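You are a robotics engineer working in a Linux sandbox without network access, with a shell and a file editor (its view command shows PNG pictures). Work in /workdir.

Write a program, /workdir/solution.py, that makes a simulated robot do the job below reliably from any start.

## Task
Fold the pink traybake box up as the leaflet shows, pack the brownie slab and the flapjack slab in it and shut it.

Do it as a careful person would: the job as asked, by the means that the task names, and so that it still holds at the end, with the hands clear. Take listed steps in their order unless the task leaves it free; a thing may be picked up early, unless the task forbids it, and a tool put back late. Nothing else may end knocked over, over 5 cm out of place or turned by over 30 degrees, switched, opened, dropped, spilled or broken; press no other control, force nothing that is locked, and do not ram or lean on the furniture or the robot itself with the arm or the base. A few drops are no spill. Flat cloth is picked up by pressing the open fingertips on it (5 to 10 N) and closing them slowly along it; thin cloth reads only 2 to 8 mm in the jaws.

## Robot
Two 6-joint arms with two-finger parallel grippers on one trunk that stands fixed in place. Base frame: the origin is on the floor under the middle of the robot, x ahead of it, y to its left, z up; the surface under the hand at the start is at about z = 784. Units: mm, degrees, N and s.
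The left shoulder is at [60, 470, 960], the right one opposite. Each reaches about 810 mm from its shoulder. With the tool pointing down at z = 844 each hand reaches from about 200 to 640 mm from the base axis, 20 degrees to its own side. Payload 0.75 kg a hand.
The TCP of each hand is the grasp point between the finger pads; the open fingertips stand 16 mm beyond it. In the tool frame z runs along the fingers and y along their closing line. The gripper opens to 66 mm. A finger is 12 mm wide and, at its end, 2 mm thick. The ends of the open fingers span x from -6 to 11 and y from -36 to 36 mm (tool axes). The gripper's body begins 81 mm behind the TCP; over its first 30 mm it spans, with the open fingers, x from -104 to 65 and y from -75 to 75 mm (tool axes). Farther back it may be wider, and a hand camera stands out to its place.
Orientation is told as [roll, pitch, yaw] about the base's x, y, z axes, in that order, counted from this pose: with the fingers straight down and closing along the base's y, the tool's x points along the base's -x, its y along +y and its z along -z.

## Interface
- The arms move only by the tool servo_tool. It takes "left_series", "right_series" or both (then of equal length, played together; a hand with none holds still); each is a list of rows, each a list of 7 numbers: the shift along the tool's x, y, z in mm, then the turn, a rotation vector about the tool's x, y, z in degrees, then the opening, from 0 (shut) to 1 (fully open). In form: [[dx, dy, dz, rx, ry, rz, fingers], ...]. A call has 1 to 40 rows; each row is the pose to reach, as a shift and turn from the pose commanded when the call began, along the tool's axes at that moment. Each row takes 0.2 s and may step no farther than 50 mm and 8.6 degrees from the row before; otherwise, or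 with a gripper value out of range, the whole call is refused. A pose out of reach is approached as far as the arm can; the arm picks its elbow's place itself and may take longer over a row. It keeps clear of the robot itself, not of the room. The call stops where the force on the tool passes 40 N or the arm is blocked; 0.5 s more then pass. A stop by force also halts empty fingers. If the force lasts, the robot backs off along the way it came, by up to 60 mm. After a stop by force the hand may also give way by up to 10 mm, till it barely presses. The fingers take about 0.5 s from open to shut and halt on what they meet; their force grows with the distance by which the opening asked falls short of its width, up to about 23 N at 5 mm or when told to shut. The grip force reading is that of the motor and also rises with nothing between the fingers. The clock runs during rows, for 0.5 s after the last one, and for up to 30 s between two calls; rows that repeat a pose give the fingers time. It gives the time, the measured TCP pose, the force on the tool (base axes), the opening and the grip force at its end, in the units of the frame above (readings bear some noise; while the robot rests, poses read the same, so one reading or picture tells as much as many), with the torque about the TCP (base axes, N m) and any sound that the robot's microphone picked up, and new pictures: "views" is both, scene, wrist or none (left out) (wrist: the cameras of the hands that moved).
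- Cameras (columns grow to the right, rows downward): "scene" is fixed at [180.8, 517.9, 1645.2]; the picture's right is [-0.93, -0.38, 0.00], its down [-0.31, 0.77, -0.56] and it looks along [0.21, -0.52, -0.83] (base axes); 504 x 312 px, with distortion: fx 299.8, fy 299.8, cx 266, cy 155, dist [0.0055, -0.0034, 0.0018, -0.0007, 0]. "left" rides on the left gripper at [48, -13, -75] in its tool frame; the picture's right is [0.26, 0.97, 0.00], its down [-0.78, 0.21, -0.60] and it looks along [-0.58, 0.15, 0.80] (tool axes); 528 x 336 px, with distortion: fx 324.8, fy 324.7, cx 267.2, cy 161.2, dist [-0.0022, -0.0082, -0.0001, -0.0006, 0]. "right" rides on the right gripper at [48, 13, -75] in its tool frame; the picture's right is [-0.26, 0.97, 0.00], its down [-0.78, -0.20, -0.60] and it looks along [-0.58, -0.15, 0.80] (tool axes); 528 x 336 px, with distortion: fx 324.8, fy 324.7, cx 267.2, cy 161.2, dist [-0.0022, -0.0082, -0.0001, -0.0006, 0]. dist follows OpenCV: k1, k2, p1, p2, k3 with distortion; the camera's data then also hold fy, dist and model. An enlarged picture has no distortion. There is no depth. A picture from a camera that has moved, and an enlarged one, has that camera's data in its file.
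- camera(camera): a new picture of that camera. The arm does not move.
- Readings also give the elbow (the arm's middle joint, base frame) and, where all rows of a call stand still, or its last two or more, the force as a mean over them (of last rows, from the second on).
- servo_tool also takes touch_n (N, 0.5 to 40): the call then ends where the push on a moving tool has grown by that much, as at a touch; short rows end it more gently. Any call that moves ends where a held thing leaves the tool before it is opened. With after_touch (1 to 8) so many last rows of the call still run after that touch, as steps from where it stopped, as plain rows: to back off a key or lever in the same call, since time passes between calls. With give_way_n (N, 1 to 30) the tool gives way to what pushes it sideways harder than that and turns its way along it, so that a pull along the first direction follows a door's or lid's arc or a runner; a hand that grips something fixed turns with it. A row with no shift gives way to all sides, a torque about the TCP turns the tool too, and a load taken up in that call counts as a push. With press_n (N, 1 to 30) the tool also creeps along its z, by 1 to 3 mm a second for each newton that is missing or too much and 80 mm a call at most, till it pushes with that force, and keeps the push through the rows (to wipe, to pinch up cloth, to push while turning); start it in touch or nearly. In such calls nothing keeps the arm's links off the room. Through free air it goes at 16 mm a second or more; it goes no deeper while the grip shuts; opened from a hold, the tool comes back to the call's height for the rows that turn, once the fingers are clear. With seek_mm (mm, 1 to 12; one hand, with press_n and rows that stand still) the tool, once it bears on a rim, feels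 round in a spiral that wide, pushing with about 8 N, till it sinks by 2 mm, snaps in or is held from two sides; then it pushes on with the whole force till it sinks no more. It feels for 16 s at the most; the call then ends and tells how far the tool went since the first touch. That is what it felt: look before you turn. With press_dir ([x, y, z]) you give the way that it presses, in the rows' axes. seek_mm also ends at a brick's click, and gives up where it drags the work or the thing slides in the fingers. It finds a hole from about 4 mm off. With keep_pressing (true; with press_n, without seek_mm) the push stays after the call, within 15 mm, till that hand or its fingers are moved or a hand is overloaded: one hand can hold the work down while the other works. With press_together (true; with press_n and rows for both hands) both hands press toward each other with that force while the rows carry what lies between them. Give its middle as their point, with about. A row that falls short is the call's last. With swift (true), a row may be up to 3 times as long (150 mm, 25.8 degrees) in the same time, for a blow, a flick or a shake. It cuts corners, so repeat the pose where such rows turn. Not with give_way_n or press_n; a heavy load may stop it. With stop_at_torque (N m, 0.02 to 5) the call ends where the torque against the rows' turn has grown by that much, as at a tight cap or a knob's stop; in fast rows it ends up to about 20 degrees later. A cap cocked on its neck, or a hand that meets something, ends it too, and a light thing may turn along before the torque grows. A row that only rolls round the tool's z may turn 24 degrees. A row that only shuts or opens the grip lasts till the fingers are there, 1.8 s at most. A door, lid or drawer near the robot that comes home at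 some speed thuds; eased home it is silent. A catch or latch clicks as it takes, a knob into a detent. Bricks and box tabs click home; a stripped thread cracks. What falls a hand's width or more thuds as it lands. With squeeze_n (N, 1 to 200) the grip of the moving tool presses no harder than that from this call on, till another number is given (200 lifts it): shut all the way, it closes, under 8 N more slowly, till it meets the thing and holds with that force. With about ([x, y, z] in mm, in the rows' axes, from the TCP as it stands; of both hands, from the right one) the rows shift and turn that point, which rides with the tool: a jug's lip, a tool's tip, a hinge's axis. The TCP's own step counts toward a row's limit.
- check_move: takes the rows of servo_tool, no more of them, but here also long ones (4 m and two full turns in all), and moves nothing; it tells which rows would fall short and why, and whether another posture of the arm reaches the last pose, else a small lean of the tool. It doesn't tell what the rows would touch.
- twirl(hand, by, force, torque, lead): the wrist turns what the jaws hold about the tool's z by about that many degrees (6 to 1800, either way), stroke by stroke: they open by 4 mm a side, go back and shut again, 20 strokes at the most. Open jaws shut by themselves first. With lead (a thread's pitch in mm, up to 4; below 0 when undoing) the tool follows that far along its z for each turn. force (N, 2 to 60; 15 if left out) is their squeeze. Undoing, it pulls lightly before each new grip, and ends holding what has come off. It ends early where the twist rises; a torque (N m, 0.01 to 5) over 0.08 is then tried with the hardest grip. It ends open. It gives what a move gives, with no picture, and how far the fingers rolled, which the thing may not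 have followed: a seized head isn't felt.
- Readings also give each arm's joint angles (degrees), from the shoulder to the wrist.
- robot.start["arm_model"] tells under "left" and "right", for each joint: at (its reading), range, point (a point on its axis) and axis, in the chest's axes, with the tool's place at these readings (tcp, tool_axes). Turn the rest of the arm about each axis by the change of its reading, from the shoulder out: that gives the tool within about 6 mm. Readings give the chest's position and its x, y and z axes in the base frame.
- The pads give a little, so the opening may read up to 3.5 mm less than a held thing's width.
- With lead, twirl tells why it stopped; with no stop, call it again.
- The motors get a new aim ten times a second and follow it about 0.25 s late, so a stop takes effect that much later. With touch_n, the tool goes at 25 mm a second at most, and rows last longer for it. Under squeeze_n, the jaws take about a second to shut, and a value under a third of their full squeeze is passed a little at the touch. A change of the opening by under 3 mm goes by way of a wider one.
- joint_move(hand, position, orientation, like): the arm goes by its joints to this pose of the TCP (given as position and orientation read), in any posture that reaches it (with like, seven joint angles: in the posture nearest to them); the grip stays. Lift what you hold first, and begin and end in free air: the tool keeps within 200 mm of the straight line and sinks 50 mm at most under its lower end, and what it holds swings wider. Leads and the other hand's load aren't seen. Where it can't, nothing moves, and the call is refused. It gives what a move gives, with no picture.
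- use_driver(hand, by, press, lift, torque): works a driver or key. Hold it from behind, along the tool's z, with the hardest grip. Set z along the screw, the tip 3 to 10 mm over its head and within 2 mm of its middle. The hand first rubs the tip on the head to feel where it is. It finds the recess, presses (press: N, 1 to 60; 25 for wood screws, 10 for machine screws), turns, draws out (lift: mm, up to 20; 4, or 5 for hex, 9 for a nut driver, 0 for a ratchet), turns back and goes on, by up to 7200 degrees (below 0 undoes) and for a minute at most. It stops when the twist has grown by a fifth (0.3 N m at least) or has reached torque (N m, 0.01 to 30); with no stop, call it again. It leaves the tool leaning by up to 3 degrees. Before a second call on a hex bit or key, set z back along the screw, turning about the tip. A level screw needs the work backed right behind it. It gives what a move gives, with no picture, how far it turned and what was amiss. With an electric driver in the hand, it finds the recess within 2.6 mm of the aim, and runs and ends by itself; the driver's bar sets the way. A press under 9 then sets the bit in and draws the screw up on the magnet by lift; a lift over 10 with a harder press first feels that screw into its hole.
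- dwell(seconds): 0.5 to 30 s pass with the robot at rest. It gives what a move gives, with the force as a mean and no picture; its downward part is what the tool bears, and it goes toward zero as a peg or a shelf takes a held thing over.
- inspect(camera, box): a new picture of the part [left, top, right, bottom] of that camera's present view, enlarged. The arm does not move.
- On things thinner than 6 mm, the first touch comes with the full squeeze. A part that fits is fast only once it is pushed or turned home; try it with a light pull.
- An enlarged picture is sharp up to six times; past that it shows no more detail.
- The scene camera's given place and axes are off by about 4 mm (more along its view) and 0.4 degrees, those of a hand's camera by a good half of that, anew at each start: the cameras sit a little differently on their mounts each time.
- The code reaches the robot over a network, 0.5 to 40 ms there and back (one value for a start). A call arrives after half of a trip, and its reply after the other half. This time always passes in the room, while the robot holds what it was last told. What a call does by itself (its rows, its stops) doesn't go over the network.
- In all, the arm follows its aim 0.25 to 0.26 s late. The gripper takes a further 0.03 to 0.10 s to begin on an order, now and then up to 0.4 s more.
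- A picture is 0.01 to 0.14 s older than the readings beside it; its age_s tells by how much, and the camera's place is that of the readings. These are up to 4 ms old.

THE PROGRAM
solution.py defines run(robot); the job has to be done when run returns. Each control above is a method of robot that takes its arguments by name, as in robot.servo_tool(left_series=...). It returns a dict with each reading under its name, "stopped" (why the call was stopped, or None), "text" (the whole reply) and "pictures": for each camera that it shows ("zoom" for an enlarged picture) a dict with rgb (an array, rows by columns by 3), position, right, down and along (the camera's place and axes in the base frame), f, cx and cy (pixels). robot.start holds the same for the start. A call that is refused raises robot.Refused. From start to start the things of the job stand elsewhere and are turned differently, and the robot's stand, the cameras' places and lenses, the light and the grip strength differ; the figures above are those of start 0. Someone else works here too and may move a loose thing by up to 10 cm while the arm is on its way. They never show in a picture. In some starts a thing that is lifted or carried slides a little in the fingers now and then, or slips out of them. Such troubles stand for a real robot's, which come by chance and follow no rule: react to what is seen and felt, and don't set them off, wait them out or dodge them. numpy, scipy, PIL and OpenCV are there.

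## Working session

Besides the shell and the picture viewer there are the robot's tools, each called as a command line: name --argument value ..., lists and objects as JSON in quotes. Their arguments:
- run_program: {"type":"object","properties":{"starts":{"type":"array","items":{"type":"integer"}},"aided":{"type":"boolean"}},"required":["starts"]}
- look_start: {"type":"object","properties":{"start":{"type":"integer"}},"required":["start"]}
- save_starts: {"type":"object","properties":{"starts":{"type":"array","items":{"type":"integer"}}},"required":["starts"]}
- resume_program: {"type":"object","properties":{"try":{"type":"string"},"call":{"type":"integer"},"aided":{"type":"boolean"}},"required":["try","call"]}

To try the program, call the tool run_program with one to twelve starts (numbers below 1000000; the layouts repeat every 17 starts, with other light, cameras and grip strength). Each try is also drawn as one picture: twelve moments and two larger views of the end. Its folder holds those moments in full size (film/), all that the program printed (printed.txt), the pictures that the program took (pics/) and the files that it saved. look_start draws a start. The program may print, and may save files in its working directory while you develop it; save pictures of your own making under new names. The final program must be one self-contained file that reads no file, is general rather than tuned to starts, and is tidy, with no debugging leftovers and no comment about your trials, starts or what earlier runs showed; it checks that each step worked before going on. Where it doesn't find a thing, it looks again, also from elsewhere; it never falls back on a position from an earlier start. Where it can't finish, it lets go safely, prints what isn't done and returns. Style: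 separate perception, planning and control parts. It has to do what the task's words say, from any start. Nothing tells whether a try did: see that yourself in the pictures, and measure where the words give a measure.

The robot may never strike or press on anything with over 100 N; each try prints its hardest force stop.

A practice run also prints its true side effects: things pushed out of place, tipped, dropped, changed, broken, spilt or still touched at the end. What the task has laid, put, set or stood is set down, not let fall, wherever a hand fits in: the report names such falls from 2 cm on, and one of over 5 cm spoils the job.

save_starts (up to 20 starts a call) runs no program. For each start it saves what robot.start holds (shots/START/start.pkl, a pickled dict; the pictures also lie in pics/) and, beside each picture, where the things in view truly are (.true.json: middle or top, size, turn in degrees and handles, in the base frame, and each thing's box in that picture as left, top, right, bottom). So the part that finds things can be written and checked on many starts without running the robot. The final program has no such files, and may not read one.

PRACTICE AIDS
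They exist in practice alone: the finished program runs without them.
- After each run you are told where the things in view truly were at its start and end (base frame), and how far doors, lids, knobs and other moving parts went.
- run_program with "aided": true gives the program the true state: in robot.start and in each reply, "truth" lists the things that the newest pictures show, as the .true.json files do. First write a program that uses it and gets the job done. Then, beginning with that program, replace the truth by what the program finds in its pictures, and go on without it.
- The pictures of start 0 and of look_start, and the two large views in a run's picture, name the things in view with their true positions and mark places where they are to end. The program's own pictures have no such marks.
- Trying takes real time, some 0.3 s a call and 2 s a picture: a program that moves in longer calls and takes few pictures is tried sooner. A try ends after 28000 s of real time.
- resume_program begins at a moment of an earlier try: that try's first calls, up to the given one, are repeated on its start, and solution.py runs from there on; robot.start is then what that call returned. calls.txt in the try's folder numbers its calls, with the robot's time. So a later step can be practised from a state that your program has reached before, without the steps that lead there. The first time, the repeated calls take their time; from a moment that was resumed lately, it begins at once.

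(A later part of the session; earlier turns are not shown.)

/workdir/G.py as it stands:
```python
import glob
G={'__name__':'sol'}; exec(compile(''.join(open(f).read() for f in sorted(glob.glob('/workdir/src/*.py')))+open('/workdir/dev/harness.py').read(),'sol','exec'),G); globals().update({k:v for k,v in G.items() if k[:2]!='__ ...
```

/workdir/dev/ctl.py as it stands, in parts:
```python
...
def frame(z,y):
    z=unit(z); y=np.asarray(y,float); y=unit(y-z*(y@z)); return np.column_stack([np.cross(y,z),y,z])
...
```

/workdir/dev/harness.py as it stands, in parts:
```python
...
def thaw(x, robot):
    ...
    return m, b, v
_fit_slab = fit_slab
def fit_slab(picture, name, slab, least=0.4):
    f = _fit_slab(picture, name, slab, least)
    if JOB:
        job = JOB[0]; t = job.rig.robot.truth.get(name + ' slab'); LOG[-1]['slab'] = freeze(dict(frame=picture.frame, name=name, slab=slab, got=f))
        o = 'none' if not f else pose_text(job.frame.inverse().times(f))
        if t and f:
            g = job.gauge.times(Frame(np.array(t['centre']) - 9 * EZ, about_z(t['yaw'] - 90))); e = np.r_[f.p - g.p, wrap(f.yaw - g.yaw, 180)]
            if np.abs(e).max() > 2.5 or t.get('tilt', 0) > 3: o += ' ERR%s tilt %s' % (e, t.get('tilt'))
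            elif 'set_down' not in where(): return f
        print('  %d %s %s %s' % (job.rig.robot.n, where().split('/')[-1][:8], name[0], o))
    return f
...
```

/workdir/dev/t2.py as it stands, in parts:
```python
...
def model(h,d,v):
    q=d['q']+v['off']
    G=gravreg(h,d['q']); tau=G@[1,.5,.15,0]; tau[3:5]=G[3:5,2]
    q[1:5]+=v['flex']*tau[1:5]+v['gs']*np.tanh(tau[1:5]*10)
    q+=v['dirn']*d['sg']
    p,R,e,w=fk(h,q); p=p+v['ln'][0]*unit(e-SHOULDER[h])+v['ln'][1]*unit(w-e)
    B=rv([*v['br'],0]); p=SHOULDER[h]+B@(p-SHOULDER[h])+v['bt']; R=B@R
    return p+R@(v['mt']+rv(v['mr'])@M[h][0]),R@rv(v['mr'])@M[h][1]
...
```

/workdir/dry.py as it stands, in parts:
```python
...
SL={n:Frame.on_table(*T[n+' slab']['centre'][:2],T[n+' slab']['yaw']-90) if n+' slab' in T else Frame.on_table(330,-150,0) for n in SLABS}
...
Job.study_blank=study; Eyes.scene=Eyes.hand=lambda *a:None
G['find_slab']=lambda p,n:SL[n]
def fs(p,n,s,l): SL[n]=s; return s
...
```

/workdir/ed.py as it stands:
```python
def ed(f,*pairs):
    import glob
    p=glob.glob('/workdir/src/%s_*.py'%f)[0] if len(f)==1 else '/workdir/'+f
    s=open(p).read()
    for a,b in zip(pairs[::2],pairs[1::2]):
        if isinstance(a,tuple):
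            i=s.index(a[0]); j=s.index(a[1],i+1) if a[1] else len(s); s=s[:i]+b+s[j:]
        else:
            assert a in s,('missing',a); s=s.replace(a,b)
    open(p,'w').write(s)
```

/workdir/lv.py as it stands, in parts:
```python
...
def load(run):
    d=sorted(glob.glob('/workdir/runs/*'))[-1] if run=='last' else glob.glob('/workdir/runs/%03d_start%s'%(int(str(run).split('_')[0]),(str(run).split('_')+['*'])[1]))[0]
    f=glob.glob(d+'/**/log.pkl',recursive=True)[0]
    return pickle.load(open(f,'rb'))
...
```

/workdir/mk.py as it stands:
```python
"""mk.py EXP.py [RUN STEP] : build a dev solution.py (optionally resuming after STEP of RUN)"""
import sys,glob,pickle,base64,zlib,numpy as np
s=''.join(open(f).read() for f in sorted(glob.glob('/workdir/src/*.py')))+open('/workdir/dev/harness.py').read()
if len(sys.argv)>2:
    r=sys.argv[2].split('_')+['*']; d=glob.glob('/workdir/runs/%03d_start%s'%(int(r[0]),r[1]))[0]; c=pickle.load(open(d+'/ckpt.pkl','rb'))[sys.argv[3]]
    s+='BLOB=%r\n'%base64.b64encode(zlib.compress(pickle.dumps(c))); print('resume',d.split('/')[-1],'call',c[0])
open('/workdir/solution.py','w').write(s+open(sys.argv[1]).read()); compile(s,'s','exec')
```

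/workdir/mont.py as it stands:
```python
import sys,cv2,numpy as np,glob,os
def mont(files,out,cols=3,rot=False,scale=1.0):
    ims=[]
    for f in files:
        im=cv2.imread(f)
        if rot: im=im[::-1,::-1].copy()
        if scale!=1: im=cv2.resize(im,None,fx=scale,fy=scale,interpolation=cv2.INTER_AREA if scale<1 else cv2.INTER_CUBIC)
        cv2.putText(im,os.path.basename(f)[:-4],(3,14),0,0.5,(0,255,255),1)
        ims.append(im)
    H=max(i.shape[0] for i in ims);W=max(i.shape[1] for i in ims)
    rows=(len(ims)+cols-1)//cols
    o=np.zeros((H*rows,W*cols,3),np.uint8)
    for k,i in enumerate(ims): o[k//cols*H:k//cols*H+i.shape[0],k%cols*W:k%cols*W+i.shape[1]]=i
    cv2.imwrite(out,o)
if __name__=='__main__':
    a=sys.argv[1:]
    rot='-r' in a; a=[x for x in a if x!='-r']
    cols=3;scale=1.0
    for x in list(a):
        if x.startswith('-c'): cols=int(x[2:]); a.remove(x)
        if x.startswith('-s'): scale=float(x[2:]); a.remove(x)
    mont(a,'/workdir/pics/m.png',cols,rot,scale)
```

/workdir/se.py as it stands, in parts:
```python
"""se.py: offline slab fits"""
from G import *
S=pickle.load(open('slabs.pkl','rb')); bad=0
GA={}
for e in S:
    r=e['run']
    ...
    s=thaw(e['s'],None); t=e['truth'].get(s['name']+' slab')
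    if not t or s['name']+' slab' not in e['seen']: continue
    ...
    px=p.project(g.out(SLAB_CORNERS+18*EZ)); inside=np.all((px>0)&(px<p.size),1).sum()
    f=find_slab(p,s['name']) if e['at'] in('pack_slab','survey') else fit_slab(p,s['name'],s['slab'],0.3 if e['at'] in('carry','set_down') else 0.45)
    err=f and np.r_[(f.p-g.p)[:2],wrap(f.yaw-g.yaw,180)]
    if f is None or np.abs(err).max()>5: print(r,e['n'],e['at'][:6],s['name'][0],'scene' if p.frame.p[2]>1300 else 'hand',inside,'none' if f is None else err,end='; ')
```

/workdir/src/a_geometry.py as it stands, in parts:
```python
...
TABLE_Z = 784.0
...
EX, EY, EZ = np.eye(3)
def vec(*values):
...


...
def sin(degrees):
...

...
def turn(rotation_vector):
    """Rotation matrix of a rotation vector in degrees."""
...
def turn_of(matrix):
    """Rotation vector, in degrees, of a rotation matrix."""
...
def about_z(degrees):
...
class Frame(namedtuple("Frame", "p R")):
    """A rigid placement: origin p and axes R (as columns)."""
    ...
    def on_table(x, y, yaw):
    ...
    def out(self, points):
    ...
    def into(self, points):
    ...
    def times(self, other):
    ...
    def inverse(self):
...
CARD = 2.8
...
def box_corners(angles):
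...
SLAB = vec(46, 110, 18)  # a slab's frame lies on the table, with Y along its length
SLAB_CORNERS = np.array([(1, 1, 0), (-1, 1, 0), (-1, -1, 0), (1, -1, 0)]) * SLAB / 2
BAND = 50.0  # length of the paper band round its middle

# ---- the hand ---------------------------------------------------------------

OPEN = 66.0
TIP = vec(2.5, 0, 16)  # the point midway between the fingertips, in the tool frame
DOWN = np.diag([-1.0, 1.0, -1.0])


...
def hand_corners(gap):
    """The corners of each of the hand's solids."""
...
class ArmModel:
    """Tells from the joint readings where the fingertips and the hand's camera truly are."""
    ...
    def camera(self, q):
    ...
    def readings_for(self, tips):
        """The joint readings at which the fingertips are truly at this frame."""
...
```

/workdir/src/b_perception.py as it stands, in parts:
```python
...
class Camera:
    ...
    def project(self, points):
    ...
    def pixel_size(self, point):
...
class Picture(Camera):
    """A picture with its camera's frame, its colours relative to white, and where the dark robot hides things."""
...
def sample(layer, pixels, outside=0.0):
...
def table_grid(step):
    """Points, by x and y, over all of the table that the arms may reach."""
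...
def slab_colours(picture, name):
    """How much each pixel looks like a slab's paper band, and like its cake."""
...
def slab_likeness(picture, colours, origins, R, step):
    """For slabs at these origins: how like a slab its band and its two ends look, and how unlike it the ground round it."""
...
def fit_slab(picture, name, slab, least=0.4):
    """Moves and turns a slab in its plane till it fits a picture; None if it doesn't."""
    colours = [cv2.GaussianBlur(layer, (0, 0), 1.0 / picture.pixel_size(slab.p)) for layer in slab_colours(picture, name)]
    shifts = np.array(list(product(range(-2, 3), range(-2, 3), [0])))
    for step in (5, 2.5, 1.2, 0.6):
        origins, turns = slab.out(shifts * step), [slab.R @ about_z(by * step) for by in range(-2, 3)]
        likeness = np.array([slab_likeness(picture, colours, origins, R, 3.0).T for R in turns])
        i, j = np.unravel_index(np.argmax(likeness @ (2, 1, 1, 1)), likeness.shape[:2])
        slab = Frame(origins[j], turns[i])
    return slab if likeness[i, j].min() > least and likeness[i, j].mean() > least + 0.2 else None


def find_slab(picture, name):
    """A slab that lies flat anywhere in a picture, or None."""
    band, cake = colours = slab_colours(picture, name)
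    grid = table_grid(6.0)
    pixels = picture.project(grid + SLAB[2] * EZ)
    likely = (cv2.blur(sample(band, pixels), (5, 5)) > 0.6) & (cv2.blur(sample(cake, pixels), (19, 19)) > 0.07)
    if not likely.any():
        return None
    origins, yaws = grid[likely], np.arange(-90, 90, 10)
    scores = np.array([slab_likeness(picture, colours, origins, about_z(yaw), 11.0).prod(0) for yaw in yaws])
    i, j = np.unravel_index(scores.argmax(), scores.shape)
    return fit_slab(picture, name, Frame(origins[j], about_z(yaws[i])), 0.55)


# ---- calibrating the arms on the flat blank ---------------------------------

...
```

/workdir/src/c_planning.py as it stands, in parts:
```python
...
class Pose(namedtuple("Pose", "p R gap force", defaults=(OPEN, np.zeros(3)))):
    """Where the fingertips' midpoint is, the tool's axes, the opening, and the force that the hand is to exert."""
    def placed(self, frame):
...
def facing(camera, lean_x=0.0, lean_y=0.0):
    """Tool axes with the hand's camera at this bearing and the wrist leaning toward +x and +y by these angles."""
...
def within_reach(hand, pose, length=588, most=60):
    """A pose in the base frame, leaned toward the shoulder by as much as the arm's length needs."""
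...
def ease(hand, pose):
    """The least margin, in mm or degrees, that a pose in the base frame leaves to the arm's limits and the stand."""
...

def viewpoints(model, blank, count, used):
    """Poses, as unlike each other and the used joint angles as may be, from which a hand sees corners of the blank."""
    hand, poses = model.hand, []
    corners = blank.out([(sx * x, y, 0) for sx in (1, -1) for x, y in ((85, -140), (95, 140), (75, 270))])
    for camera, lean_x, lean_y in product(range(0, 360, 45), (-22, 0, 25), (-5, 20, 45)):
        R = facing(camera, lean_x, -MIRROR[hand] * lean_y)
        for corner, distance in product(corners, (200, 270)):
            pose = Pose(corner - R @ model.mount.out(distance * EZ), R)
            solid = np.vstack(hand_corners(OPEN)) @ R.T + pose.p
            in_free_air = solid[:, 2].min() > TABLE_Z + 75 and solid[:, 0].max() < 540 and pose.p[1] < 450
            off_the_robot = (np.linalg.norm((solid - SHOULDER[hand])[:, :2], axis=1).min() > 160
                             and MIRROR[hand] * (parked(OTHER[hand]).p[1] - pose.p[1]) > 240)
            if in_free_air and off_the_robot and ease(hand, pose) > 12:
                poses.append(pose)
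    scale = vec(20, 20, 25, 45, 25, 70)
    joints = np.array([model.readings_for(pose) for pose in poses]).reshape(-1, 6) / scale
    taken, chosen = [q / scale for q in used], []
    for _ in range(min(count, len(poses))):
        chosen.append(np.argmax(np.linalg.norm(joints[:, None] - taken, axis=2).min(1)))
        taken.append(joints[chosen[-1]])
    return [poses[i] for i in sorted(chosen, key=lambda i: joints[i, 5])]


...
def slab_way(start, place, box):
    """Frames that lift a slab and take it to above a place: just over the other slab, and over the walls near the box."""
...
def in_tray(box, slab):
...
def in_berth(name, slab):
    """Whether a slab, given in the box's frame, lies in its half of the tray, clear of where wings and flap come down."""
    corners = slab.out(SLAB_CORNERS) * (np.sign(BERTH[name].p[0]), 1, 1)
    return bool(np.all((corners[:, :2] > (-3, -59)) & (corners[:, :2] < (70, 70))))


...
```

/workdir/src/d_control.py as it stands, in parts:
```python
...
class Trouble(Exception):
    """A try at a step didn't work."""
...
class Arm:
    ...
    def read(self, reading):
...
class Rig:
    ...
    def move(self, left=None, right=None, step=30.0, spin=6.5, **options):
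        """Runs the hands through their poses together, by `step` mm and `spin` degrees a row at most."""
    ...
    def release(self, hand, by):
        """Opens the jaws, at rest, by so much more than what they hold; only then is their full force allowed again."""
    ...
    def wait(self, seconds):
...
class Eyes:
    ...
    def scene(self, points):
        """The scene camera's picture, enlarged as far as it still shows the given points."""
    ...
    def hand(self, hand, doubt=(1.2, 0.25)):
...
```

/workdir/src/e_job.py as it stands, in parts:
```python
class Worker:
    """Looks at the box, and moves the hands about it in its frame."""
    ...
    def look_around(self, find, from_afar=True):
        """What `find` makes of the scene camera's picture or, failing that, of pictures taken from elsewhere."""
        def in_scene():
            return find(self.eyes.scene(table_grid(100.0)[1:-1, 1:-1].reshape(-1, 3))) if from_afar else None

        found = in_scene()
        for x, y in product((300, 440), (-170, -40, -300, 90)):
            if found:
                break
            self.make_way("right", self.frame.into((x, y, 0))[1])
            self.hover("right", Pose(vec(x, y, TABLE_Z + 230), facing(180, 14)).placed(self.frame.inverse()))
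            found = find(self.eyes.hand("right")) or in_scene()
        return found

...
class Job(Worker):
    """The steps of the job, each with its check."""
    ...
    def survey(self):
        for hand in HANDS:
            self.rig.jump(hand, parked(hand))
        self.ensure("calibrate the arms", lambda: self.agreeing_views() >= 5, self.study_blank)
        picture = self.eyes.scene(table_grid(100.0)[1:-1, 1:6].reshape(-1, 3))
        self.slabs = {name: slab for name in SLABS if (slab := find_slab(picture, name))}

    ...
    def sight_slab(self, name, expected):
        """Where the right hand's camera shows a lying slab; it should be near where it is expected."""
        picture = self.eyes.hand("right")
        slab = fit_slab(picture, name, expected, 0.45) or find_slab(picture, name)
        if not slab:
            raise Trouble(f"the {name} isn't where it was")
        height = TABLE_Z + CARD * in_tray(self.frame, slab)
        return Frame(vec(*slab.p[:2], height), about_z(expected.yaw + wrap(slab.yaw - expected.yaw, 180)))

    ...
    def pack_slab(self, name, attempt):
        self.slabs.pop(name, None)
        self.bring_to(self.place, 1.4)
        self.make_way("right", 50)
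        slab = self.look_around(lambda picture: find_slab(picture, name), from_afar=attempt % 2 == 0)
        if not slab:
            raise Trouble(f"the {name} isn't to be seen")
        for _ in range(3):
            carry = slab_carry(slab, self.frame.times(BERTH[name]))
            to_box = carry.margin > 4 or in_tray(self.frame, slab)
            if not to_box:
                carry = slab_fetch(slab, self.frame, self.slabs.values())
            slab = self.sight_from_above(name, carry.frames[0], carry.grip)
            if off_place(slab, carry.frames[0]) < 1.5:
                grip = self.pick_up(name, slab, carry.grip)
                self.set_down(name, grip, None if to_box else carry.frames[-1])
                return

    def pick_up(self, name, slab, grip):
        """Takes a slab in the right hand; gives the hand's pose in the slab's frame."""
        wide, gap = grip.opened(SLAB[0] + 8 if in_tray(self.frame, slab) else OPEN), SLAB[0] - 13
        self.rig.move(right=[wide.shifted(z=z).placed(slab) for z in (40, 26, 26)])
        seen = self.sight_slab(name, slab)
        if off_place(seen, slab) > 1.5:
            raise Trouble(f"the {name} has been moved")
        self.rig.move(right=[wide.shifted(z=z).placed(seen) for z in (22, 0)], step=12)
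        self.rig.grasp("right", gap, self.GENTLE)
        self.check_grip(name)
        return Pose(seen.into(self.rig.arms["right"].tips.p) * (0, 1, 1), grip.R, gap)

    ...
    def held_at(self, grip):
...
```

run_program --starts '[131,137,138]' --aided true

```text
start 131: the program ran to its end; ended at 1108 s after 553 calls; force stops 0; side effects: none; picture: runs/069_start131/film.png
truly, at the start (base frame, mm): pink traybake box middle [472.0, 204.0, 785.0], turned 31.0 degrees; brownie slab middle [359.0, -60.0, 793.0], turned 11.0 degrees; pink traybake box inside top [471.0, 206.0, 787.0], turned 31.0 degrees; flapjack slab middle [492.0, -80.0, 793.0], turned 17.0 degrees; pink traybake box left back ear middle [324.0, 234.0, 785.0], turned to 0.0 degrees (shut 90.0, open 0.0); pink traybake box left front ear middle [431.0, 59.0, 785.0], turned to -0.0 degrees (shut 90.0, open 0.0); pink traybake box left side middle [377.0, 147.0, 785.0], turned to -0.0 degrees (shut 90.0, open 0.0); pink traybake box back wall middle [417.0, 295.0, 785.0], turned to -0.0 degrees (shut 90.0, open 0.0); pink traybake box left lid wing middle [278.0, 333.0, 785.0], turned to 0.0 degrees (shut 90.0, open 0.0); pink traybake box lid middle [365.0, 382.0, 785.0], turned to 0.0 degrees (shut 90.0, open 0.0); pink traybake box inner wall middle [562.0, 58.0, 785.0], turned to -0.0 degrees (shut 90.0, open 0.0); pink traybake box wall top middle [545.0, 86.0, 785.0], turned to -0.0 degrees (shut 90.0, open 0.0); pink traybake box right back ear middle [514.0, 350.0, 785.0], turned to 0.0 degrees (shut 90.0, open 0.0); pink traybake box front wall middle [528.0, 114.0, 785.0], turned to -0.0 degrees (shut 90.0, open 0.0); pink traybake box right side middle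 [567.0, 262.0, 785.0], turned to -0.0 degrees (shut 90.0, open 0.0); pink traybake box right lid wing middle [448.0, 436.0, 785.0], turned to 0.0 degrees (shut 90.0, open 0.0)
truly, at the end (base frame, mm): pink traybake box middle [405.0, -27.0, 785.0], turned 0.0 degrees; pink traybake box wall top middle [405.0, -101.0, 844.0], turned to 92.1 degrees (shut 90.0, open 0.0); pink traybake box front wall middle [405.0, -104.0, 815.0], turned to 89.5 degrees (shut 90.0, open 0.0); pink traybake box inner wall middle [405.0, -97.0, 815.0], turned to 87.2 degrees (shut 90.0, open 0.0); pink traybake box lid flap middle [405.0, -92.0, 813.0], turned to 85.3 degrees (shut 90.0, open 0.0); pink traybake box back wall middle [406.0, 50.0, 815.0], turned to 88.0 degrees (shut 90.0, open 0.0)
truly, parts that move: pink traybake box left back ear turns from 90 (shut) to 0 (open) degrees: 0 at the start, -31.6 to 145.3 on the way, 89.5 at the end; pink traybake box left front ear turns from 90 (shut) to 0 (open) degrees: -0 at the start, -31.7 to 145.8 on the way, 89.6 at the end; pink traybake box left side turns from 90 (shut) to 0 (open) degrees: -0 at the start, -0 to 147.8 on the way, 89.7 at the end; pink traybake box back wall turns from 90 (shut) to 0 (open) degrees: -0 at the start, -0.3 to 90.4 on the way, 88 at the end; pink traybake box left lid wing turns from 90 (shut) to 0 (open) degrees: 0 at the start, 0 to 158.8 on the way, 94.4 at the end; pink traybake box lid turns from 90 (shut) to 0 (open) degrees: 0 at the start, -2.6 to 94.5 on the way, 94.5 at the end; pink traybake box inner wall turns from 90 (shut) to 0 (open) degrees: -0 at the start, -0 to 103.6 on the way, 87.2 at the end; pink traybake box wall top turns from 90 (shut) to 0 (open) degrees: -0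 at the start, -0 to 97.5 on the way, 92.1 at the end

start 137: the program ran to its end; ended at 1120 s after 568 calls; force stops 0; side effects: none; picture: runs/069_start137/film.png
truly, at the start (base frame, mm): pink traybake box middle [423.0, 185.0, 785.0], turned -28.0 degrees; brownie slab middle [377.0, -137.0, 793.0], turned -18.0 degrees; pink traybake box inside top [424.0, 187.0, 787.0], turned -28.0 degrees; flapjack slab middle [548.0, -92.0, 793.0], turned 26.0 degrees; pink traybake box inner wall middle [343.0, 33.0, 785.0], turned to -0.0 degrees (shut 90.0, open 0.0); pink traybake box wall top middle [358.0, 62.0, 785.0], turned to -0.0 degrees (shut 90.0, open 0.0); pink traybake box left side middle [325.0, 237.0, 785.0], turned to -0.0 degrees (shut 90.0, open 0.0); pink traybake box front wall middle [374.0, 91.0, 785.0], turned to -0.0 degrees (shut 90.0, open 0.0); pink traybake box left front ear middle [277.0, 146.0, 785.0], turned to -0.0 degrees (shut 90.0, open 0.0); pink traybake box left back ear middle [373.0, 328.0, 785.0], turned to 0.0 degrees (shut 90.0, open 0.0); pink traybake box right front ear middle [474.0, 43.0, 785.0], turned to -0.0 degrees (shut 90.0, open 0.0); pink traybake box back wall middle [472.0, 279.0, 785.0], turned to -0.0 degrees (shut 90.0, open 0.0); pink traybake box right side middle [522.0, 133.0, 785.0], turned to -0.0 degrees (shut 90.0, open 0.0); pink traybake box left lid wing middle [433.0, 418.0, 785.0], turned to 0.0 degrees (shut 90.0, open 0.0); pink traybake box right back ear middle [569.0, 224.0, 785.0], turned to 0.0 degrees (shut 90.0, open 0.0); pink traybake box lid middle [519.0, 369.0, 785.0], turned to 0.0 degrees (shut 90.0, open 0.0)
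truly, at the end (base frame, mm): pink traybake box middle [403.0, -29.0, 785.0], turned 0.0 degrees; pink traybake box wall top middle [403.0, -103.0, 844.0], turned to 90.1 degrees (shut 90.0, open 0.0); pink traybake box front wall middle [403.0, -106.0, 815.0], turned to 89.5 degrees (shut 90.0, open 0.0); pink traybake box inner wall middle [403.0, -99.0, 815.0], turned to 89.2 degrees (shut 90.0, open 0.0); pink traybake box lid flap middle [403.0, -95.0, 813.0], turned to 86.0 degrees (shut 90.0, open 0.0); bundled apron middle [418.0, 802.0, 844.0], turned -82.0 degrees; pink traybake box left back ear middle [351.0, 45.0, 815.0], turned to 89.5 degrees (shut 90.0, open 0.0); pink traybake box back wall middle [403.0, 48.0, 815.0], turned to 88.5 degrees (shut 90.0, open 0.0); bundled apron middle [420.0, 815.0, 806.0], turned -90.0 degrees
truly, parts that move: pink traybake box inner wall turns from 90 (shut) to 0 (open) degrees: -0 at the start, -0 to 108.8 on the way, 89.2 at the end; pink traybake box wall top turns from 90 (shut) to 0 (open) degrees: -0 at the start, -0 to 97 on the way, 90.1 at the end; pink traybake box left side turns from 90 (shut) to 0 (open) degrees: -0 at the start, -0 to 147.6 on the way, 89.6 at the end; pink traybake box front wall turns from 90 (shut) to 0 (open) degrees: -0 at the start, -0.2 to 90.4 on the way, 89.5 at the end; pink traybake box left front ear turns from 90 (shut) to 0 (open) degrees: -0 at the start, -30.8 to 143.9 on the way, 89.6 at the end; pink traybake box left back ear turns from 90 (shut) to 0 (open) degrees: 0 at the start, -30.7 to 145.4 on the way, 89.5 at the end; pink traybake box right front ear turns from 90 (shut) to 0 (open) degrees: -0 at the start, -27.9 to 151.4 on the way, 89.6 at the end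; pink traybake box back wall turns from 90 (shut) to 0 (open) degrees: -0 at the start, -0.3 to 90.4 on the way, 88.5 at the end

start 138: the program ran to its end; ended at 1106 s after 560 calls; force stops 0; side effects: none; picture: runs/069_start138/film.png
truly, at the start (base frame, mm): pink traybake box middle [366.0, 107.0, 785.0], turned 7.0 degrees; brownie slab middle [354.0, -156.0, 793.0], turned 9.0 degrees; pink traybake box inside top [366.0, 109.0, 787.0], turned 7.0 degrees; flapjack slab middle [516.0, -170.0, 793.0], turned -22.0 degrees; pink traybake box inner wall middle [388.0, -63.0, 785.0], turned to -0.0 degrees (shut 90.0, open 0.0); pink traybake box wall top middle [384.0, -31.0, 785.0], turned to -0.0 degrees (shut 90.0, open 0.0); pink traybake box left front ear middle [269.0, -9.0, 785.0], turned to -0.0 degrees (shut 90.0, open 0.0); pink traybake box front wall middle [380.0, 2.0, 785.0], turned to -0.0 degrees (shut 90.0, open 0.0); pink traybake box back wall middle [353.0, 213.0, 785.0], turned to -0.0 degrees (shut 90.0, open 0.0); pink traybake box left back ear middle [243.0, 195.0, 785.0], turned to 0.0 degrees (shut 90.0, open 0.0); pink traybake box left side middle [256.0, 93.0, 785.0], turned to -0.0 degrees (shut 90.0, open 0.0); pink traybake box lid middle [340.0, 313.0, 785.0], turned to 0.0 degrees (shut 90.0, open 0.0); pink traybake box left lid wing middle [241.0, 304.0, 785.0], turned to 0.0 degrees (shut 90.0, open 0.0); pink traybake box right back ear middle [463.0, 223.0, 785.0], turned to 0.0 degrees (shut 90.0, open 0.0); pink traybake box right front ear middle [489.0, 20.0, 785.0], turned to -0.0 degrees (shut 90.0, open 0.0); pink traybake box right side middle [476.0, 121.0, 785.0], turned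 to -0.0 degrees (shut 90.0, open 0.0)
truly, at the end (base frame, mm): pink traybake box middle [398.0, -40.0, 785.0], turned 0.0 degrees; pink traybake box wall top middle [398.0, -113.0, 844.0], turned to 91.3 degrees (shut 90.0, open 0.0); bundled apron middle [418.0, 752.0, 844.0], turned -82.0 degrees; pink traybake box front wall middle [398.0, -117.0, 815.0], turned to 89.5 degrees (shut 90.0, open 0.0); pink traybake box inner wall middle [398.0, -110.0, 815.0], turned to 88.0 degrees (shut 90.0, open 0.0); pink traybake box lid flap middle [398.0, -105.0, 814.0], turned to 85.7 degrees (shut 90.0, open 0.0); pink traybake box lid middle [398.0, -33.0, 841.0], turned to 94.1 degrees (shut 90.0, open 0.0); pink traybake box back wall middle [399.0, 38.0, 815.0], turned to 88.0 degrees (shut 90.0, open 0.0); pink traybake box left back ear middle [346.0, 34.0, 815.0], turned to 89.5 degrees (shut 90.0, open 0.0); pink traybake box left side middle [317.0, -40.0, 815.0], turned to 89.6 degrees (shut 90.0, open 0.0); pink traybake box left lid wing middle [324.0, -35.0, 819.0], turned to 95.4 degrees (shut 90.0, open 0.0)
truly, parts that move: pink traybake box inner wall turns from 90 (shut) to 0 (open) degrees: -0 at the start, -0 to 108.7 on the way, 88 at the end; pink traybake box wall top turns from 90 (shut) to 0 (open) degrees: -0 at the start, -0 to 96.5 on the way, 91.3 at the end; pink traybake box left front ear turns from 90 (shut) to 0 (open) degrees: -0 at the start, -37.4 to 145.8 on the way, 89.6 at the end; pink traybake box front wall turns from 90 (shut) to 0 (open) degrees: -0 at the start, -0.5 to 90.4 on the way, 89.5 at the end; pink traybake box back wall turns from 90 (shut) to 0 (open) degrees: -0 at the start, -0.5 to 90.4 on the way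, 88 at the end; pink traybake box left back ear turns from 90 (shut) to 0 (open) degrees: 0 at the start, -37.3 to 145.8 on the way, 89.5 at the end; pink traybake box left side turns from 90 (shut) to 0 (open) degrees: -0 at the start, -0 to 149.1 on the way, 89.6 at the end; pink traybake box lid turns from 90 (shut) to 0 (open) degrees: 0 at the start, -2.6 to 94.1 on the way, 94.1 at the end
```

```bash
cd /workdir; grep -H -E "Trouble|LOST|EXC|STOP" runs/069*/out.txt | cut -c1-190; grep -H -E "while carrying" runs/*/out.txt runs/*/printed.txt | cut -c1-170 | head; cat > t/pr.py <<'E'
import sys; sys.path.insert(0,"/workdir")
import lv,glob,numpy as np
np.set_printoptions(precision=1,suppress=True)
for d in sorted(sum([glob.glob('runs/%03d_*'%int(a)) for a in sys.argv[1:]],[])):
    r=d[5:8].lstrip('0')+'_'+d.split('start')[1]; L=lv.load(r)
    for i,e in enumerate(L):
        if e['at'].endswith('press_tabs_home') and e['call']=='dwell':
            a=L[i-1]['arms']['right']; wt=[t['now'] for x in L[i:i+12] for t in x['r'].get('truth') or [] if 'wall top' in t['name'] and x['r'].get('pictures')]
            print(r,e['n'],a['p'],np.array(L[i-1]['r']['right_force']),np.array(e['r']['right_force']),np.array(L[i-2]['r']['right_force']),wt[:1])
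E
python3 t/pr.py 67 69; sed -n '/^3[3-9][0-9] /p' runs/068_start137/calls.txt | awk '{printf "%s:%s:%s ", $1,$2,substr($4,1,3)}'
```

```text
runs/069_start137/out.txt:  STOP 338 lock_front/lock_tabs/roll_front ['stopped in row 28 (right hand): the held thing left the tool; the commanded pose is now the measured one']
runs/069_start138/out.txt:  STOP 326 lock_front/lock_tabs/roll_front ['stopped in row 28 (right hand): the held thing left the tool; the commanded pose is now the measured one']
runs/049_start47/out.txt:Trouble while carrying the flapjack: stopped in row 8 (right hand): the held thing left the tool; the commanded pose is now the measured one
runs/050_start54/printed.txt:Trouble while carrying the flapjack: stopped in row 12 (right hand): the held thing left the tool; the commanded pose is now the measured one
runs/068_start138/printed.txt:Trouble while carrying the brownie: stopped in row 11 (right hand): the held thing left the tool; the commanded pose is now the measured one
67_112 362 [ -1.3 -61.3  60.3] [-2.   0.3 26.7] [-0.3  0.9 25.7] [-0.6  0.5 -0.9] [94.6]
67_113 352 [ -1.2 -61.6  59.6] [-2.6 -2.7 25.8] [-3.8 -2.2 25.9] [ 1.   0.8 -0.8] [94.8]
67_114 354 [  1.7 -62.3  59.5] [ 1.1  0.4 25. ] [ 2.3  3.1 23.5] [ 1.8  1.6 -1.5] [94.6]
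67_115 339 [ -0.3 -60.8  61.1] [ 1.1  4.  23.8] [ 0.   2.3 23. ] [ 1.7  3.2 -1.1] [93.0]
67_116 363 [  0.2 -61.1  60.3] [ 2.7  3.  24.8] [ 3.5  4.9 24.6] [ 1.6  1.4 -0.5] [94.0]
67_121 340 [ -0.3 -61.6  60.4] [-0.3  0.2 27.1] [-0.7  1.  23.2] [ 1.1  1.8 -0.7] [94.0]
67_122 348 [ -0.2 -61.   60.3] [ 1.7  2.7 23.5] [ 1.8  4.8 22.9] [ 1.7  0.7 -1.1] [91.8]
67_123 336 [ -0.5 -62.5  59.8] [-0.3  0.8 25.5] [-0.5  1.  25.1] [ 1.7  1.4 -0.6] [94.4]
67_124 418 [  0.9 -61.2  60.6] [ 3.4  7.  24.3] [-0.1  3.4 23.6] [ 0.9  1.7 -1. ] [93.6]
67_125 347 [  2.2 -62.   61.4] [ 0.6  1.9 26.4] [ 2.3  3.6 23.5] [ 3.2  0.8 -0.2] [94.0]
67_126 351 [ -0.3 -61.2  60.9] [ 1.5  3.5 25.6] [ 2.6  3.8 25. ] [2.2 2.4 0.1] [93.0]
67_127 341 [  0.9 -61.5  60.3] [ 1.8  3.3 24.4] [ 1.9  3.9 23.2] [ 2.   1.5 -0.5] [94.6]
69_131 343 [  0.5 -61.   59.6] [ 0.6  2.4 21.7] [ 0.6  2.  23.2] [ 1.2  0.6 -1.1] [94.6]
69_137 355 [ -1.1 -62.4  60.1] [-0.2  2.9 23.7] [-0.5  1.8 22.9] [-0.5  0.2 -1. ] [92.4]
69_138 345 [  1.5 -60.9  61.4] [ 3.2  7.1 24.6] [ 3.3  6.7 22.6] [ 1.3  0.1 -0.8] [93.6]
330:649.6:ins 331:652.1:ser 332:652.2:ins 333:654.5:ser 334:656.6:ser 335:656.6:ins 336:656.6:cam 337:660.6:ser 338:664.4:ser 339:666.1:ser 340:672.2:ser 341:673.0:ser 342:675.2:ser 343:677.1:ser 344:678.6:ser 345:681.2:ser 346:683.6:ser 347:685.1:ser 348:687.7:ser 349:689.6:ser 350:691.2:ser 351:693.7:ser 352:694.5:joi 353:696.2:ser 354:698.1:ser 355:699.9:ser 356:702.0:ser 357:704.6:ser 358:706.9:ser 359:708.9:ser 360:710.4:ser 361:711.6:ser 362:713.3:ser 363:715.6:ser 364:718.2:ser 365:720.5:ser 366:722.8:ser 367:724.9:ser 368:726.9:ser 369:729.0:ser 370:730.9:ser 371:731.7:joi 372:733.8:ser 373:733.9:ins 374:733.9:cam 375:734.0:cam 376:738.3:ser 377:739.7:ser 378:739.7:ins 379:739.7:cam 380:739.8:cam 381:743.8:ser 382:746.0:ser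 383:748.1:ser 384:751.0:ser 385:753.5:dwe 386:755.8:ser 387:758.4:ser 388:759.9:ser 389:759.9:ins 390:760.0:cam 391:763.8:ser 392:766.2:ser 393:767.3:ser 394:767.3:ins 395:770.1:ser 396:770.1:cam 397:771.9:ser 398:771.9:cam 399:773.5:ser 
```

```bash
cd /workdir && sed -n '/== pack/,/== raise_b/p' runs/049_start47/out.txt | cut -c1-160 | sed -n '1,30p' | grep -A8 "while carrying"; cat runs/050_start54/printed.txt | cut -c1-150; ls runs/050_start54/film | head -20; python3 mont.py $(ls runs/050_start54/pics/*zoom.png | tail -1) -c1 -s1
```

```text
Trouble while carrying the flapjack: stopped in row 8 (right hand): the held thing left the tool; the commanded pose is now the measured one
Trouble while trying to pack the flapjack: the flapjack isn't in the jaws
  427 pack NBE=85(-85~0) FBE=78
  429 pack_sla f (24 26 -1.3) ERR[-0.1  3.7 -3.   0.5] tilt 0
  433 sight_sl f (23 24 -1.9) ERR[-1.5  1.9 -3.  -0.1] tilt 0
  444 carry f (26 7 1.2)
  451 sight_sl f (28 0 0.6)
== fold_lid_panels 454 t820
  465 drag (404 -33 0.6)
Trouble while carrying the flapjack: stopped in row 12 (right hand): the held thing left the tool; the commanded pose is now the measured one
Trouble while trying to pack the flapjack: the flapjack isn't in the jaws
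The box is folded, packed and shut.
00_0s.png
01_37s.png
02_75s.png
03_123s.png
04_174s.png
05_258s.png
06_372s.png
07_531s.png
08_733s.png
09_856s.png
10_1008s.png
11_1132s.png
```

```bash
cd /workdir && cat > dev/x3.py <<'E'
STEPS=['pack']; VERBOSE=12
DROPS={'brownie':[(-25,-55,5),(-20,-92,-15)],'flapjack':[(20,-62,-20),(0,0,10),(75,-70,-25)]}
_carry=Job.carry; _ensure=Worker.ensure
def carry(job,name,grip,place):
    if not DROPS[name]: return _carry(job,name,grip,place)
    x,y,yaw=d=DROPS[name].pop(0); start=job.held_at(grip)
    to=job.frame.times(Frame(vec(x,y,0),about_z(yaw)))
    job.rig.move(right=[grip.placed(f) for f in slab_way(start,to,job.frame)])
    job.rig.release('right',20); job.rig.wait(1.5); job.eyes.hand('right'); job.eyes.scene(job.frame.out(box_corners(job.angles)))
    t=job.rig.robot.truth.get(name+' slab'); print('DROP',job.rig.robot.n,name,d,t and (job.frame.into(job.gauge.out(t['centre'])),t['yaw']-90,t.get('tilt')))
    raise Trouble('dropped')
Job.carry=carry
Worker.ensure=lambda s,goal,done,act,enough=None,tries=3:_ensure(s,goal,done,act,enough,tries+2*('pack' in goal))
E
python3 mk.py dev/x3.py 69_138 lock_front
```

```text
resume 069_start138 call 350
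```

resume_program --try "069_start138" --call 350 --aided true

```text
start 138: the program ran to its end; ended at 1079 s after 247 calls; force stops 0; side effects: brownie slab was let fall 4 cm into its place; picture: runs/070_start138/film.png
truly, at the start (base frame, mm): pink traybake box middle [366.0, 107.0, 785.0], turned 7.0 degrees; brownie slab middle [354.0, -156.0, 793.0], turned 9.0 degrees; pink traybake box inside top [366.0, 109.0, 787.0], turned 7.0 degrees; flapjack slab middle [516.0, -170.0, 793.0], turned -22.0 degrees; pink traybake box inner wall middle [388.0, -63.0, 785.0], turned to -0.0 degrees (shut 90.0, open 0.0); pink traybake box wall top middle [384.0, -31.0, 785.0], turned to -0.0 degrees (shut 90.0, open 0.0); pink traybake box left front ear middle [269.0, -9.0, 785.0], turned to -0.0 degrees (shut 90.0, open 0.0); pink traybake box front wall middle [380.0, 2.0, 785.0], turned to -0.0 degrees (shut 90.0, open 0.0); pink traybake box back wall middle [353.0, 213.0, 785.0], turned to -0.0 degrees (shut 90.0, open 0.0); pink traybake box left back ear middle [243.0, 195.0, 785.0], turned to 0.0 degrees (shut 90.0, open 0.0); pink traybake box left side middle [256.0, 93.0, 785.0], turned to -0.0 degrees (shut 90.0, open 0.0); pink traybake box lid middle [340.0, 313.0, 785.0], turned to 0.0 degrees (shut 90.0, open 0.0); pink traybake box left lid wing middle [241.0, 304.0, 785.0], turned to 0.0 degrees (shut 90.0, open 0.0); pink traybake box right back ear middle [463.0, 223.0, 785.0], turned to 0.0 degrees (shut 90.0, open 0.0); pink traybake box right front ear middle [489.0, 20.0, 785.0], turned to -0.0 degrees (shut 90.0, open 0.0); pink traybake box right side middle [476.0, 121.0, 785.0], turned to -0.0 degrees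 (shut 90.0, open 0.0)
truly, at the end (base frame, mm): pink traybake box middle [399.0, 73.0, 785.0], turned 2.0 degrees; brownie slab middle [371.0, 42.0, 827.0], turned -88.0 degrees; pink traybake box inside top [399.0, 75.0, 787.0], turned 2.0 degrees; flapjack slab middle [516.0, -170.0, 793.0], turned -22.0 degrees; pink traybake box left side middle [317.0, 70.0, 815.0], turned to 89.6 degrees (shut 90.0, open 0.0); pink traybake box left back ear middle [344.0, 146.0, 815.0], turned to 86.0 degrees (shut 90.0, open 0.0); pink traybake box wall top middle [401.0, -1.0, 844.0], turned to 93.6 degrees (shut 90.0, open 0.0); pink traybake box inner wall middle [401.0, 3.0, 814.0], turned to 85.7 degrees (shut 90.0, open 0.0); pink traybake box front wall middle [401.0, -4.0, 815.0], turned to 89.5 degrees (shut 90.0, open 0.0); pink traybake box right back ear middle [448.0, 150.0, 815.0], turned to 85.4 degrees (shut 90.0, open 0.0); pink traybake box back wall middle [395.0, 179.0, 785.0], turned to 0.1 degrees (shut 90.0, open 0.0); pink traybake box right side middle [480.0, 76.0, 815.0], turned to 89.6 degrees (shut 90.0, open 0.0); pink traybake box right front ear middle [453.0, 1.0, 815.0], turned to 89.6 degrees (shut 90.0, open 0.0); pink traybake box left lid wing middle [292.0, 280.0, 785.0], turned to 0.2 degrees (shut 90.0, open 0.0); pink traybake box lid middle [391.0, 280.0, 785.0], turned to -0.1 degrees (shut 90.0, open 0.0); pink traybake box right lid wing middle [490.0, 287.0, 785.0], turned to 0.2 degrees (shut 90.0, open 0.0)
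truly, parts that move: pink traybake box inner wall turns from 90 (shut) to 0 (open) degrees: -0 at the start, -0 to 108.7 on the way, 85.7 at the end; pink traybake box wall top turns from 90 (shut) to 0 (open) degrees: -0 at the start, -0 to 96.5 on the way, 93.6 at the end; pink traybake box left front ear turns from 90 (shut) to 0 (open) degrees: -0 at the start, -37.4 to 145.8 on the way, 89.6 at the end; pink traybake box front wall turns from 90 (shut) to 0 (open) degrees: -0 at the start, -0.5 to 90.4 on the way, 89.5 at the end; pink traybake box back wall turns from 90 (shut) to 0 (open) degrees: -0 at the start, -0.5 to 0.5 on the way, 0.1 at the end; pink traybake box left back ear turns from 90 (shut) to 0 (open) degrees: 0 at the start, -37.3 to 145.8 on the way, 86 at the end; pink traybake box left side turns from 90 (shut) to 0 (open) degrees: -0 at the start, -0 to 149.1 on the way, 89.6 at the end; pink traybake box lid turns from 90 (shut) to 0 (open) degrees: 0 at the start, -0.1 to 0.4 on the way, -0.1 at the end
```

```bash
cd /workdir; grep -v "none" runs/070_start138/out.txt | cut -c1-170 | head -20; python3 lv.py 70_138 370 410 -c4 -s0.5
```

```text
== pack 350 t694
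  357 pack_sla b (-9 -180 -76.1) ERR[ 1.1 -6.9  0.  -0. ] tilt 0
  366 set_down FFE=90
DROP 374 brownie (-25, -55, 5) (array([-28.7, -30.3,  43. ]), -178.0, 37)
Trouble while carrying the brownie: dropped
Trouble while trying to pack the brownie: the brownie isn't in the jaws
  387 pack FBE=85
Trouble while trying to pack the brownie: the brownie isn't to be seen
  413 pack FBE=85
Trouble while trying to pack the brownie: the brownie isn't to be seen
  448 pack FBE=85
Trouble while trying to pack the brownie: the brownie isn't to be seen
  474 pack FBE=85
Trouble while trying to pack the brownie: the brownie isn't to be seen
  509 pack FBE=85
Trouble while trying to pack the brownie: the brownie isn't to be seen
  535 pack FBE=85
Trouble while trying to pack the brownie: the brownie isn't to be seen
  570 pack FBE=85
Trouble while trying to pack the brownie: the brownie isn't to be seen
12
```

View /workdir/pics/m.png

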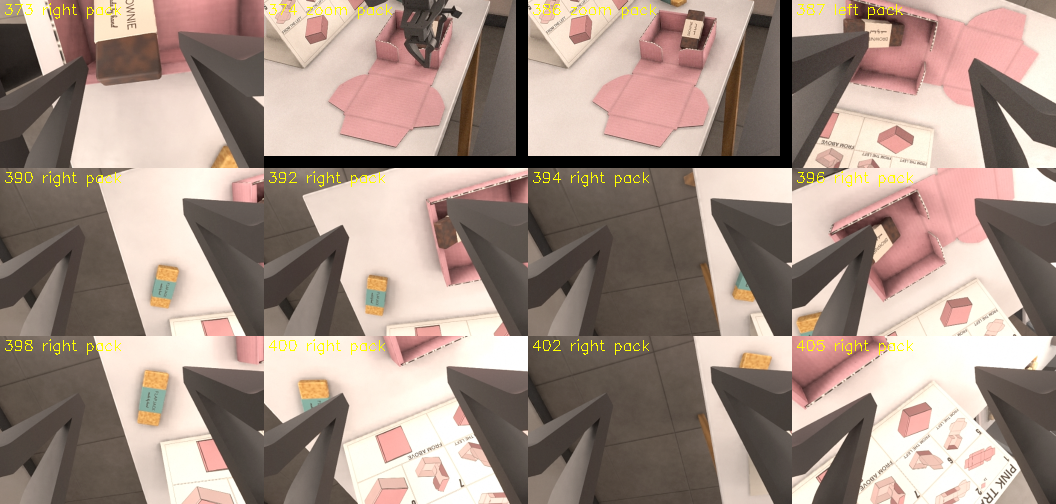

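```bash
cd /workdir && python3 - <<'E'
from ed import ed
ed('a','''BAND = 50.0  # length of the paper band round its middle
''','''BAND = 50.0  # length of the paper band round its middle


def lies_flat(slab):
    """A slab that leans on something is told by a level frame with the same middle, and so by its height."""
    return slab.p[2] < TABLE_Z + 10

''')
ed('b',('def find_slab(picture, name):','# ---- calibrating the arms'),'''def likeliest_slab(picture, colours, pitch, box):
    """The score and frame of the best place for a slab with an end on the ground; a pitched one is near the box."""
    grid = table_grid(6.0) + SLAB[1] / 2 * abs(sin(pitch)) * EZ
    band, cake = (sample(layer, picture.project(grid + SLAB[2] * EZ)) for layer in colours)
    likely = (cv2.blur(band, (5, 5)) > 0.6) & (cv2.blur(cake, (19, 19)) > 0.07)
    if pitch:
        likely &= np.abs(box.into(grid)).max(-1) < 140
    if not likely.any():
        return 0.0, None
    origins, turns = grid[likely], [about_z(yaw) @ turn(pitch * EX) for yaw in range(-90, 90, 10)]
    scores = np.array([slab_likeness(picture, colours, origins, R, 11.0).prod(0) for R in turns])
    i, j = np.unravel_index(scores.argmax(), scores.shape)
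    slab = fit_slab_to(picture, colours, Frame(origins[j], turns[i]), 0.55)
    return (slab_likeness(picture, colours, slab.p[None], slab.R, 3.0).prod() if slab else 0.0), slab


def find_slab(picture, name, box):
    """A slab that lies flat anywhere in a picture or leans on the box, or None."""
    colours = slab_colours(picture, name)
    found = [(*likeliest_slab(picture, colours, pitch, box), pitch) for pitch in (0, 22, -22, 35, -35, 48, -48)]
    if DEBUG: print([(p, round(float(s), 2)) for s, _, p in found])
    _, slab, _ = max(found, key=lambda way: way[0] * (0.85 if way[2] else 1))
    middle = SLAB[2] / 2 * EZ
    return slab and Frame(slab.out(middle) - middle, about_z(slab.yaw))


''',
('def fit_slab(picture, name, slab, least=0.4):','    shifts = np.array'),'''def fit_slab(picture, name, slab, least):
    return fit_slab_to(picture, slab_colours(picture, name), slab, least)


def fit_slab_to(picture, colours, slab, least):
    """Moves and turns a slab in its plane till it fits a picture; None if it doesn't."""
    colours = [cv2.GaussianBlur(layer, (0, 0), 1.0 / picture.pixel_size(slab.p)) for layer in colours]
''')
E
cat > t/ln.py <<'E'
import sys; sys.path.insert(0,"/workdir")
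from G import *
import lv,time
G['DEBUG']=True
r=sys.argv[1]; L=lv.load(r); job=thaw(pickle.load(open('runs/069_start138/ckpt.pkl','rb'))['lock_front'][1],None); last=None
for e in L:
    if 'left_position' in e['r']:
        for a in job.rig.arms.values(): a.read(e['r'])
    if str(e['n']) in sys.argv[3:]:
        c,d=next(iter(e['r']['pictures'].items())); a=job.rig.arms.get(c)
        p=Picture(d,a.model.camera(a.joints) if a else job.eyes.cameras['scene'].frame,(1,1)); t=time.time()
        s=find_slab(p,sys.argv[2],job.frame); print(e['n'],c,s and (job.frame.into(s.p)+9*EZ,round(s.yaw)),'%.1fs'%(time.time()-t))
E
python3 t/ln.py 70_138 brownie 373 386 387 388 389 391 396
```

```text
[(0, 0.0), (22, 0.0), (-22, 0.0), (35, 0.0), (-35, 0.0), (48, 0.0), (-48, 0.0)]
373 right None 2.4s
[(0, 0.0), (22, 0.0), (-22, 0.48), (35, 0.0), (-35, 0.7), (48, 0.0), (-48, 0.57)]
386 zoom (array([-29.3, -34. ,  39.6]), 2) 2.0s
[(0, 0.36), (22, 0.37), (-22, 0.37), (35, 0.31), (-35, 0.41), (48, 0.0), (-48, 0.0)]
387 left (array([-21.7, -32.1,   9. ]), 8) 1.0sTraceback (most recent call last):
  File "/workdir/t/ln.py", line 10, in <module>
    c,d=next(iter(e['r']['pictures'].items())); a=job.rig.arms.get(c)
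        ~~~~^^^^^^^^^^^^^^^^^^^^^^^^^^^^^^^^^^
StopIteration
```

```bash
cd /workdir && python3 - <<'E'
from ed import ed
ed('b',"    if DEBUG: print([(p, round(float(s), 2)) for s, _, p in found])\n","",'0.85 if way[2]','0.9 if way[2]')
ed('c',('def viewpoints(model','    """Poses, as unlike'),'''def overview(model, x, y):
    """The pose in the base frame from which the right hand's camera looks down on a spot of the table."""
    R = facing(90, (400 - x) / 9, -32)
    return Pose(vec(x, y, TABLE_Z) - R @ model.mount.out(330 * EZ), R)


def viewpoints(model, blank, count, used):
''',
'''    return bool(np.all((corners[:, :2] > (-3, -59)) & (corners[:, :2] < (70, 70))))''','''    return bool(np.all((corners > (-3, -59, -10)) & (corners < (70, 70, 10))))''')
ed('e','''        for x, y in product((300, 440), (-170, -40, -300, 90)):''','''        for x, y in product((390, 290, 490, 590), (-200, 20)):''',
'''Pose(vec(x, y, TABLE_Z + 230), facing(180, 14)).placed(self.frame.inverse()))''','''overview(self.rig.arms["right"].model, x, y).placed(self.frame.inverse()))''',
'(slab := find_slab(picture, name))','(slab := find_slab(picture, name, self.frame))',
'''        slab = fit_slab(picture, name, expected, 0.45) or find_slab(picture, name)
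''','''        slab = (lies_flat(expected) and fit_slab(picture, name, expected, 0.45)) or find_slab(picture, name, self.frame)
''',
'''        height = TABLE_Z + CARD * in_tray(self.frame, slab)
''','''        height = TABLE_Z + CARD * in_tray(self.frame, slab) if lies_flat(slab) else slab.p[2]
''',
'lambda picture: find_slab(picture, name), from','lambda picture: find_slab(picture, name, self.frame), from',
'to_box = carry.margin > 4 or in_tray','to_box = (carry.margin > 4 and lies_flat(slab)) or in_tray',
'''        seen = self.sight_slab(name, slab)
''','''        seen = self.sight_slab(name, slab) if lies_flat(slab) else slab
''',
'''"""Where the right hand's camera shows a lying slab;''','''"""Where the right hand's camera shows a slab;''')
ed('dry.py',"G['find_slab']=lambda p,n:SL[n]","G['find_slab']=lambda p,n,b:SL[n]")
ed('se.py',"find_slab(p,s['name'])","find_slab(p,s['name'],Frame.on_table(397,70,0))","np.r_[(f.p-g.p)[:2],","np.r_[(f.p-g.p),")
ed('dev/harness.py',('_fit_slab = fit_slab','    if JOB:\n        job = JOB[0]; t = job.rig'),'''_fit_slab = fit_slab; _find_slab = find_slab
def fit_slab(picture, name, slab, least): return told_slab(picture, name, slab, _fit_slab(picture, name, slab, least))
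def find_slab(picture, name, box): return told_slab(picture, name, box, _find_slab(picture, name, box))
def told_slab(picture, name, slab, f):
''')
E
time python3 se.py | tr ';' '\n' | grep -v -E "scene 4 none|sight_ b hand [12] none" | tr '\n' ';'
cat > t/ov.py <<'E'
import sys; sys.path.insert(0,"/workdir")
from G import *
m=ArmModel('right')
for x,y in product((390,290,490,590),(-200,20)):
    p=overview(m,x,y); q=within_reach('right',p); X=np.vstack(hand_corners(66))@q.R.T+q.p
    print(x,y,p.p,'ease %.0f lean %.0f'%(ease('right',q),np.linalg.norm(turn_of(p.R.T@q.R))),m.readings_for(q),'xmax %.0f'%X[:,0].max())
E
echo; python3 t/ov.py
```

```text
 065_101 405 pack_s f scene 4 [-3.5  5.3  0.   1.3]; 065_103 422 carry f hand 2 [ -4.9 -10.1   6.4  -1.1]; 065_105 414 pack_s b hand 0 none; 065_105 417 pack_s b hand 4 none; 065_105 420 pack_s b hand 0 none; 065_106 68 survey b scene 4 [1.5 8.  0.  0.8]; 065_107 75 survey f scene 4 [-2.8  6.   0.  -0.6]; 065_110 76 survey f scene 4 [-1.2  6.3  0.  -0.5]; 065_110 415 pack_s f scene 4 [-0.6 11.1  0.  -2.4]; 065_111 72 survey f scene 4 [-10.4  16.7   0.    1.9]; 065_111 383 pack_s f scene 4 [-3.5  5.5  0.  -1.2]; 066_106 68 survey b scene 4 [0.4 7.8 0.  0.7]; 066_107 75 survey f scene 4 [-3.5  5.6  0.  -0.1]; 066_110 76 survey f scene 4 [-1.4 12.1  0.   0.7]; 066_73 75 survey f scene 4 [-8.2 17.1  0.  -4.3]; 067_115 351 pack_s b hand 3 none; 067_116 387 carry b hand 2 [0.1 2.8 5.3 1.3]; 067_116 403 sight_ f hand 2 none; 067_121 70 survey f scene 4 [-0.9  7.   0.  -0.1]; 067_121 350 pack_s b scene 4 [ 0.1  5.5  0.  -3. ]; 067_122 385 pack_s f scene 4 [-2.8  6.2  0.   0.9]; 067_127 378 pack_s f scene 4 [-0.2  9.3  0.   0.8]; ;
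390 -200 [ 431.7 -169.  1007.8] ease 51 lean 0 [ 26.2  12.7  86.6  31.1  69.3 107.9] xmax 510
390 20 [ 431.7   51.  1007.8] ease 10 lean 3 [ 47.2  42.   39.8  23.1  71.8 135.7] xmax 506
290 -200 [ 370.2 -166.2  996.6] ease 45 lean 0 [ 28.    9.9  93.6  35.4  74.8 109. ] xmax 468
290 20 [370.2  53.8 996.6] ease 14 lean 0 [ 49.1  41.5  42.8  30.3  79.4 137.7] xmax 468
490 -200 [ 491.6 -170.4 1011.8] ease 49 lean 0 [ 24.9  16.2  81.3  27.8  61.4 105.9] xmax 553
490 20 [ 491.6   49.6 1011.8] ease 10 lean 7 [ 45.7  43.   39.6  16.3  60.5 133.3] xmax 546
590 -200 [ 551.4 -170.5 1008.5] ease 39 lean 0 [ 23.9  20.7  77.1  25.4  51.2 103.3] xmax 595
590 20 [ 551.4   49.5 1008.5] ease 10 lean 10 [ 44.4  45.8  39.4   9.6  46.7 131.6] xmax 583
real	1m49.924s
user	1m42.138s
sys	0m1.388s
```

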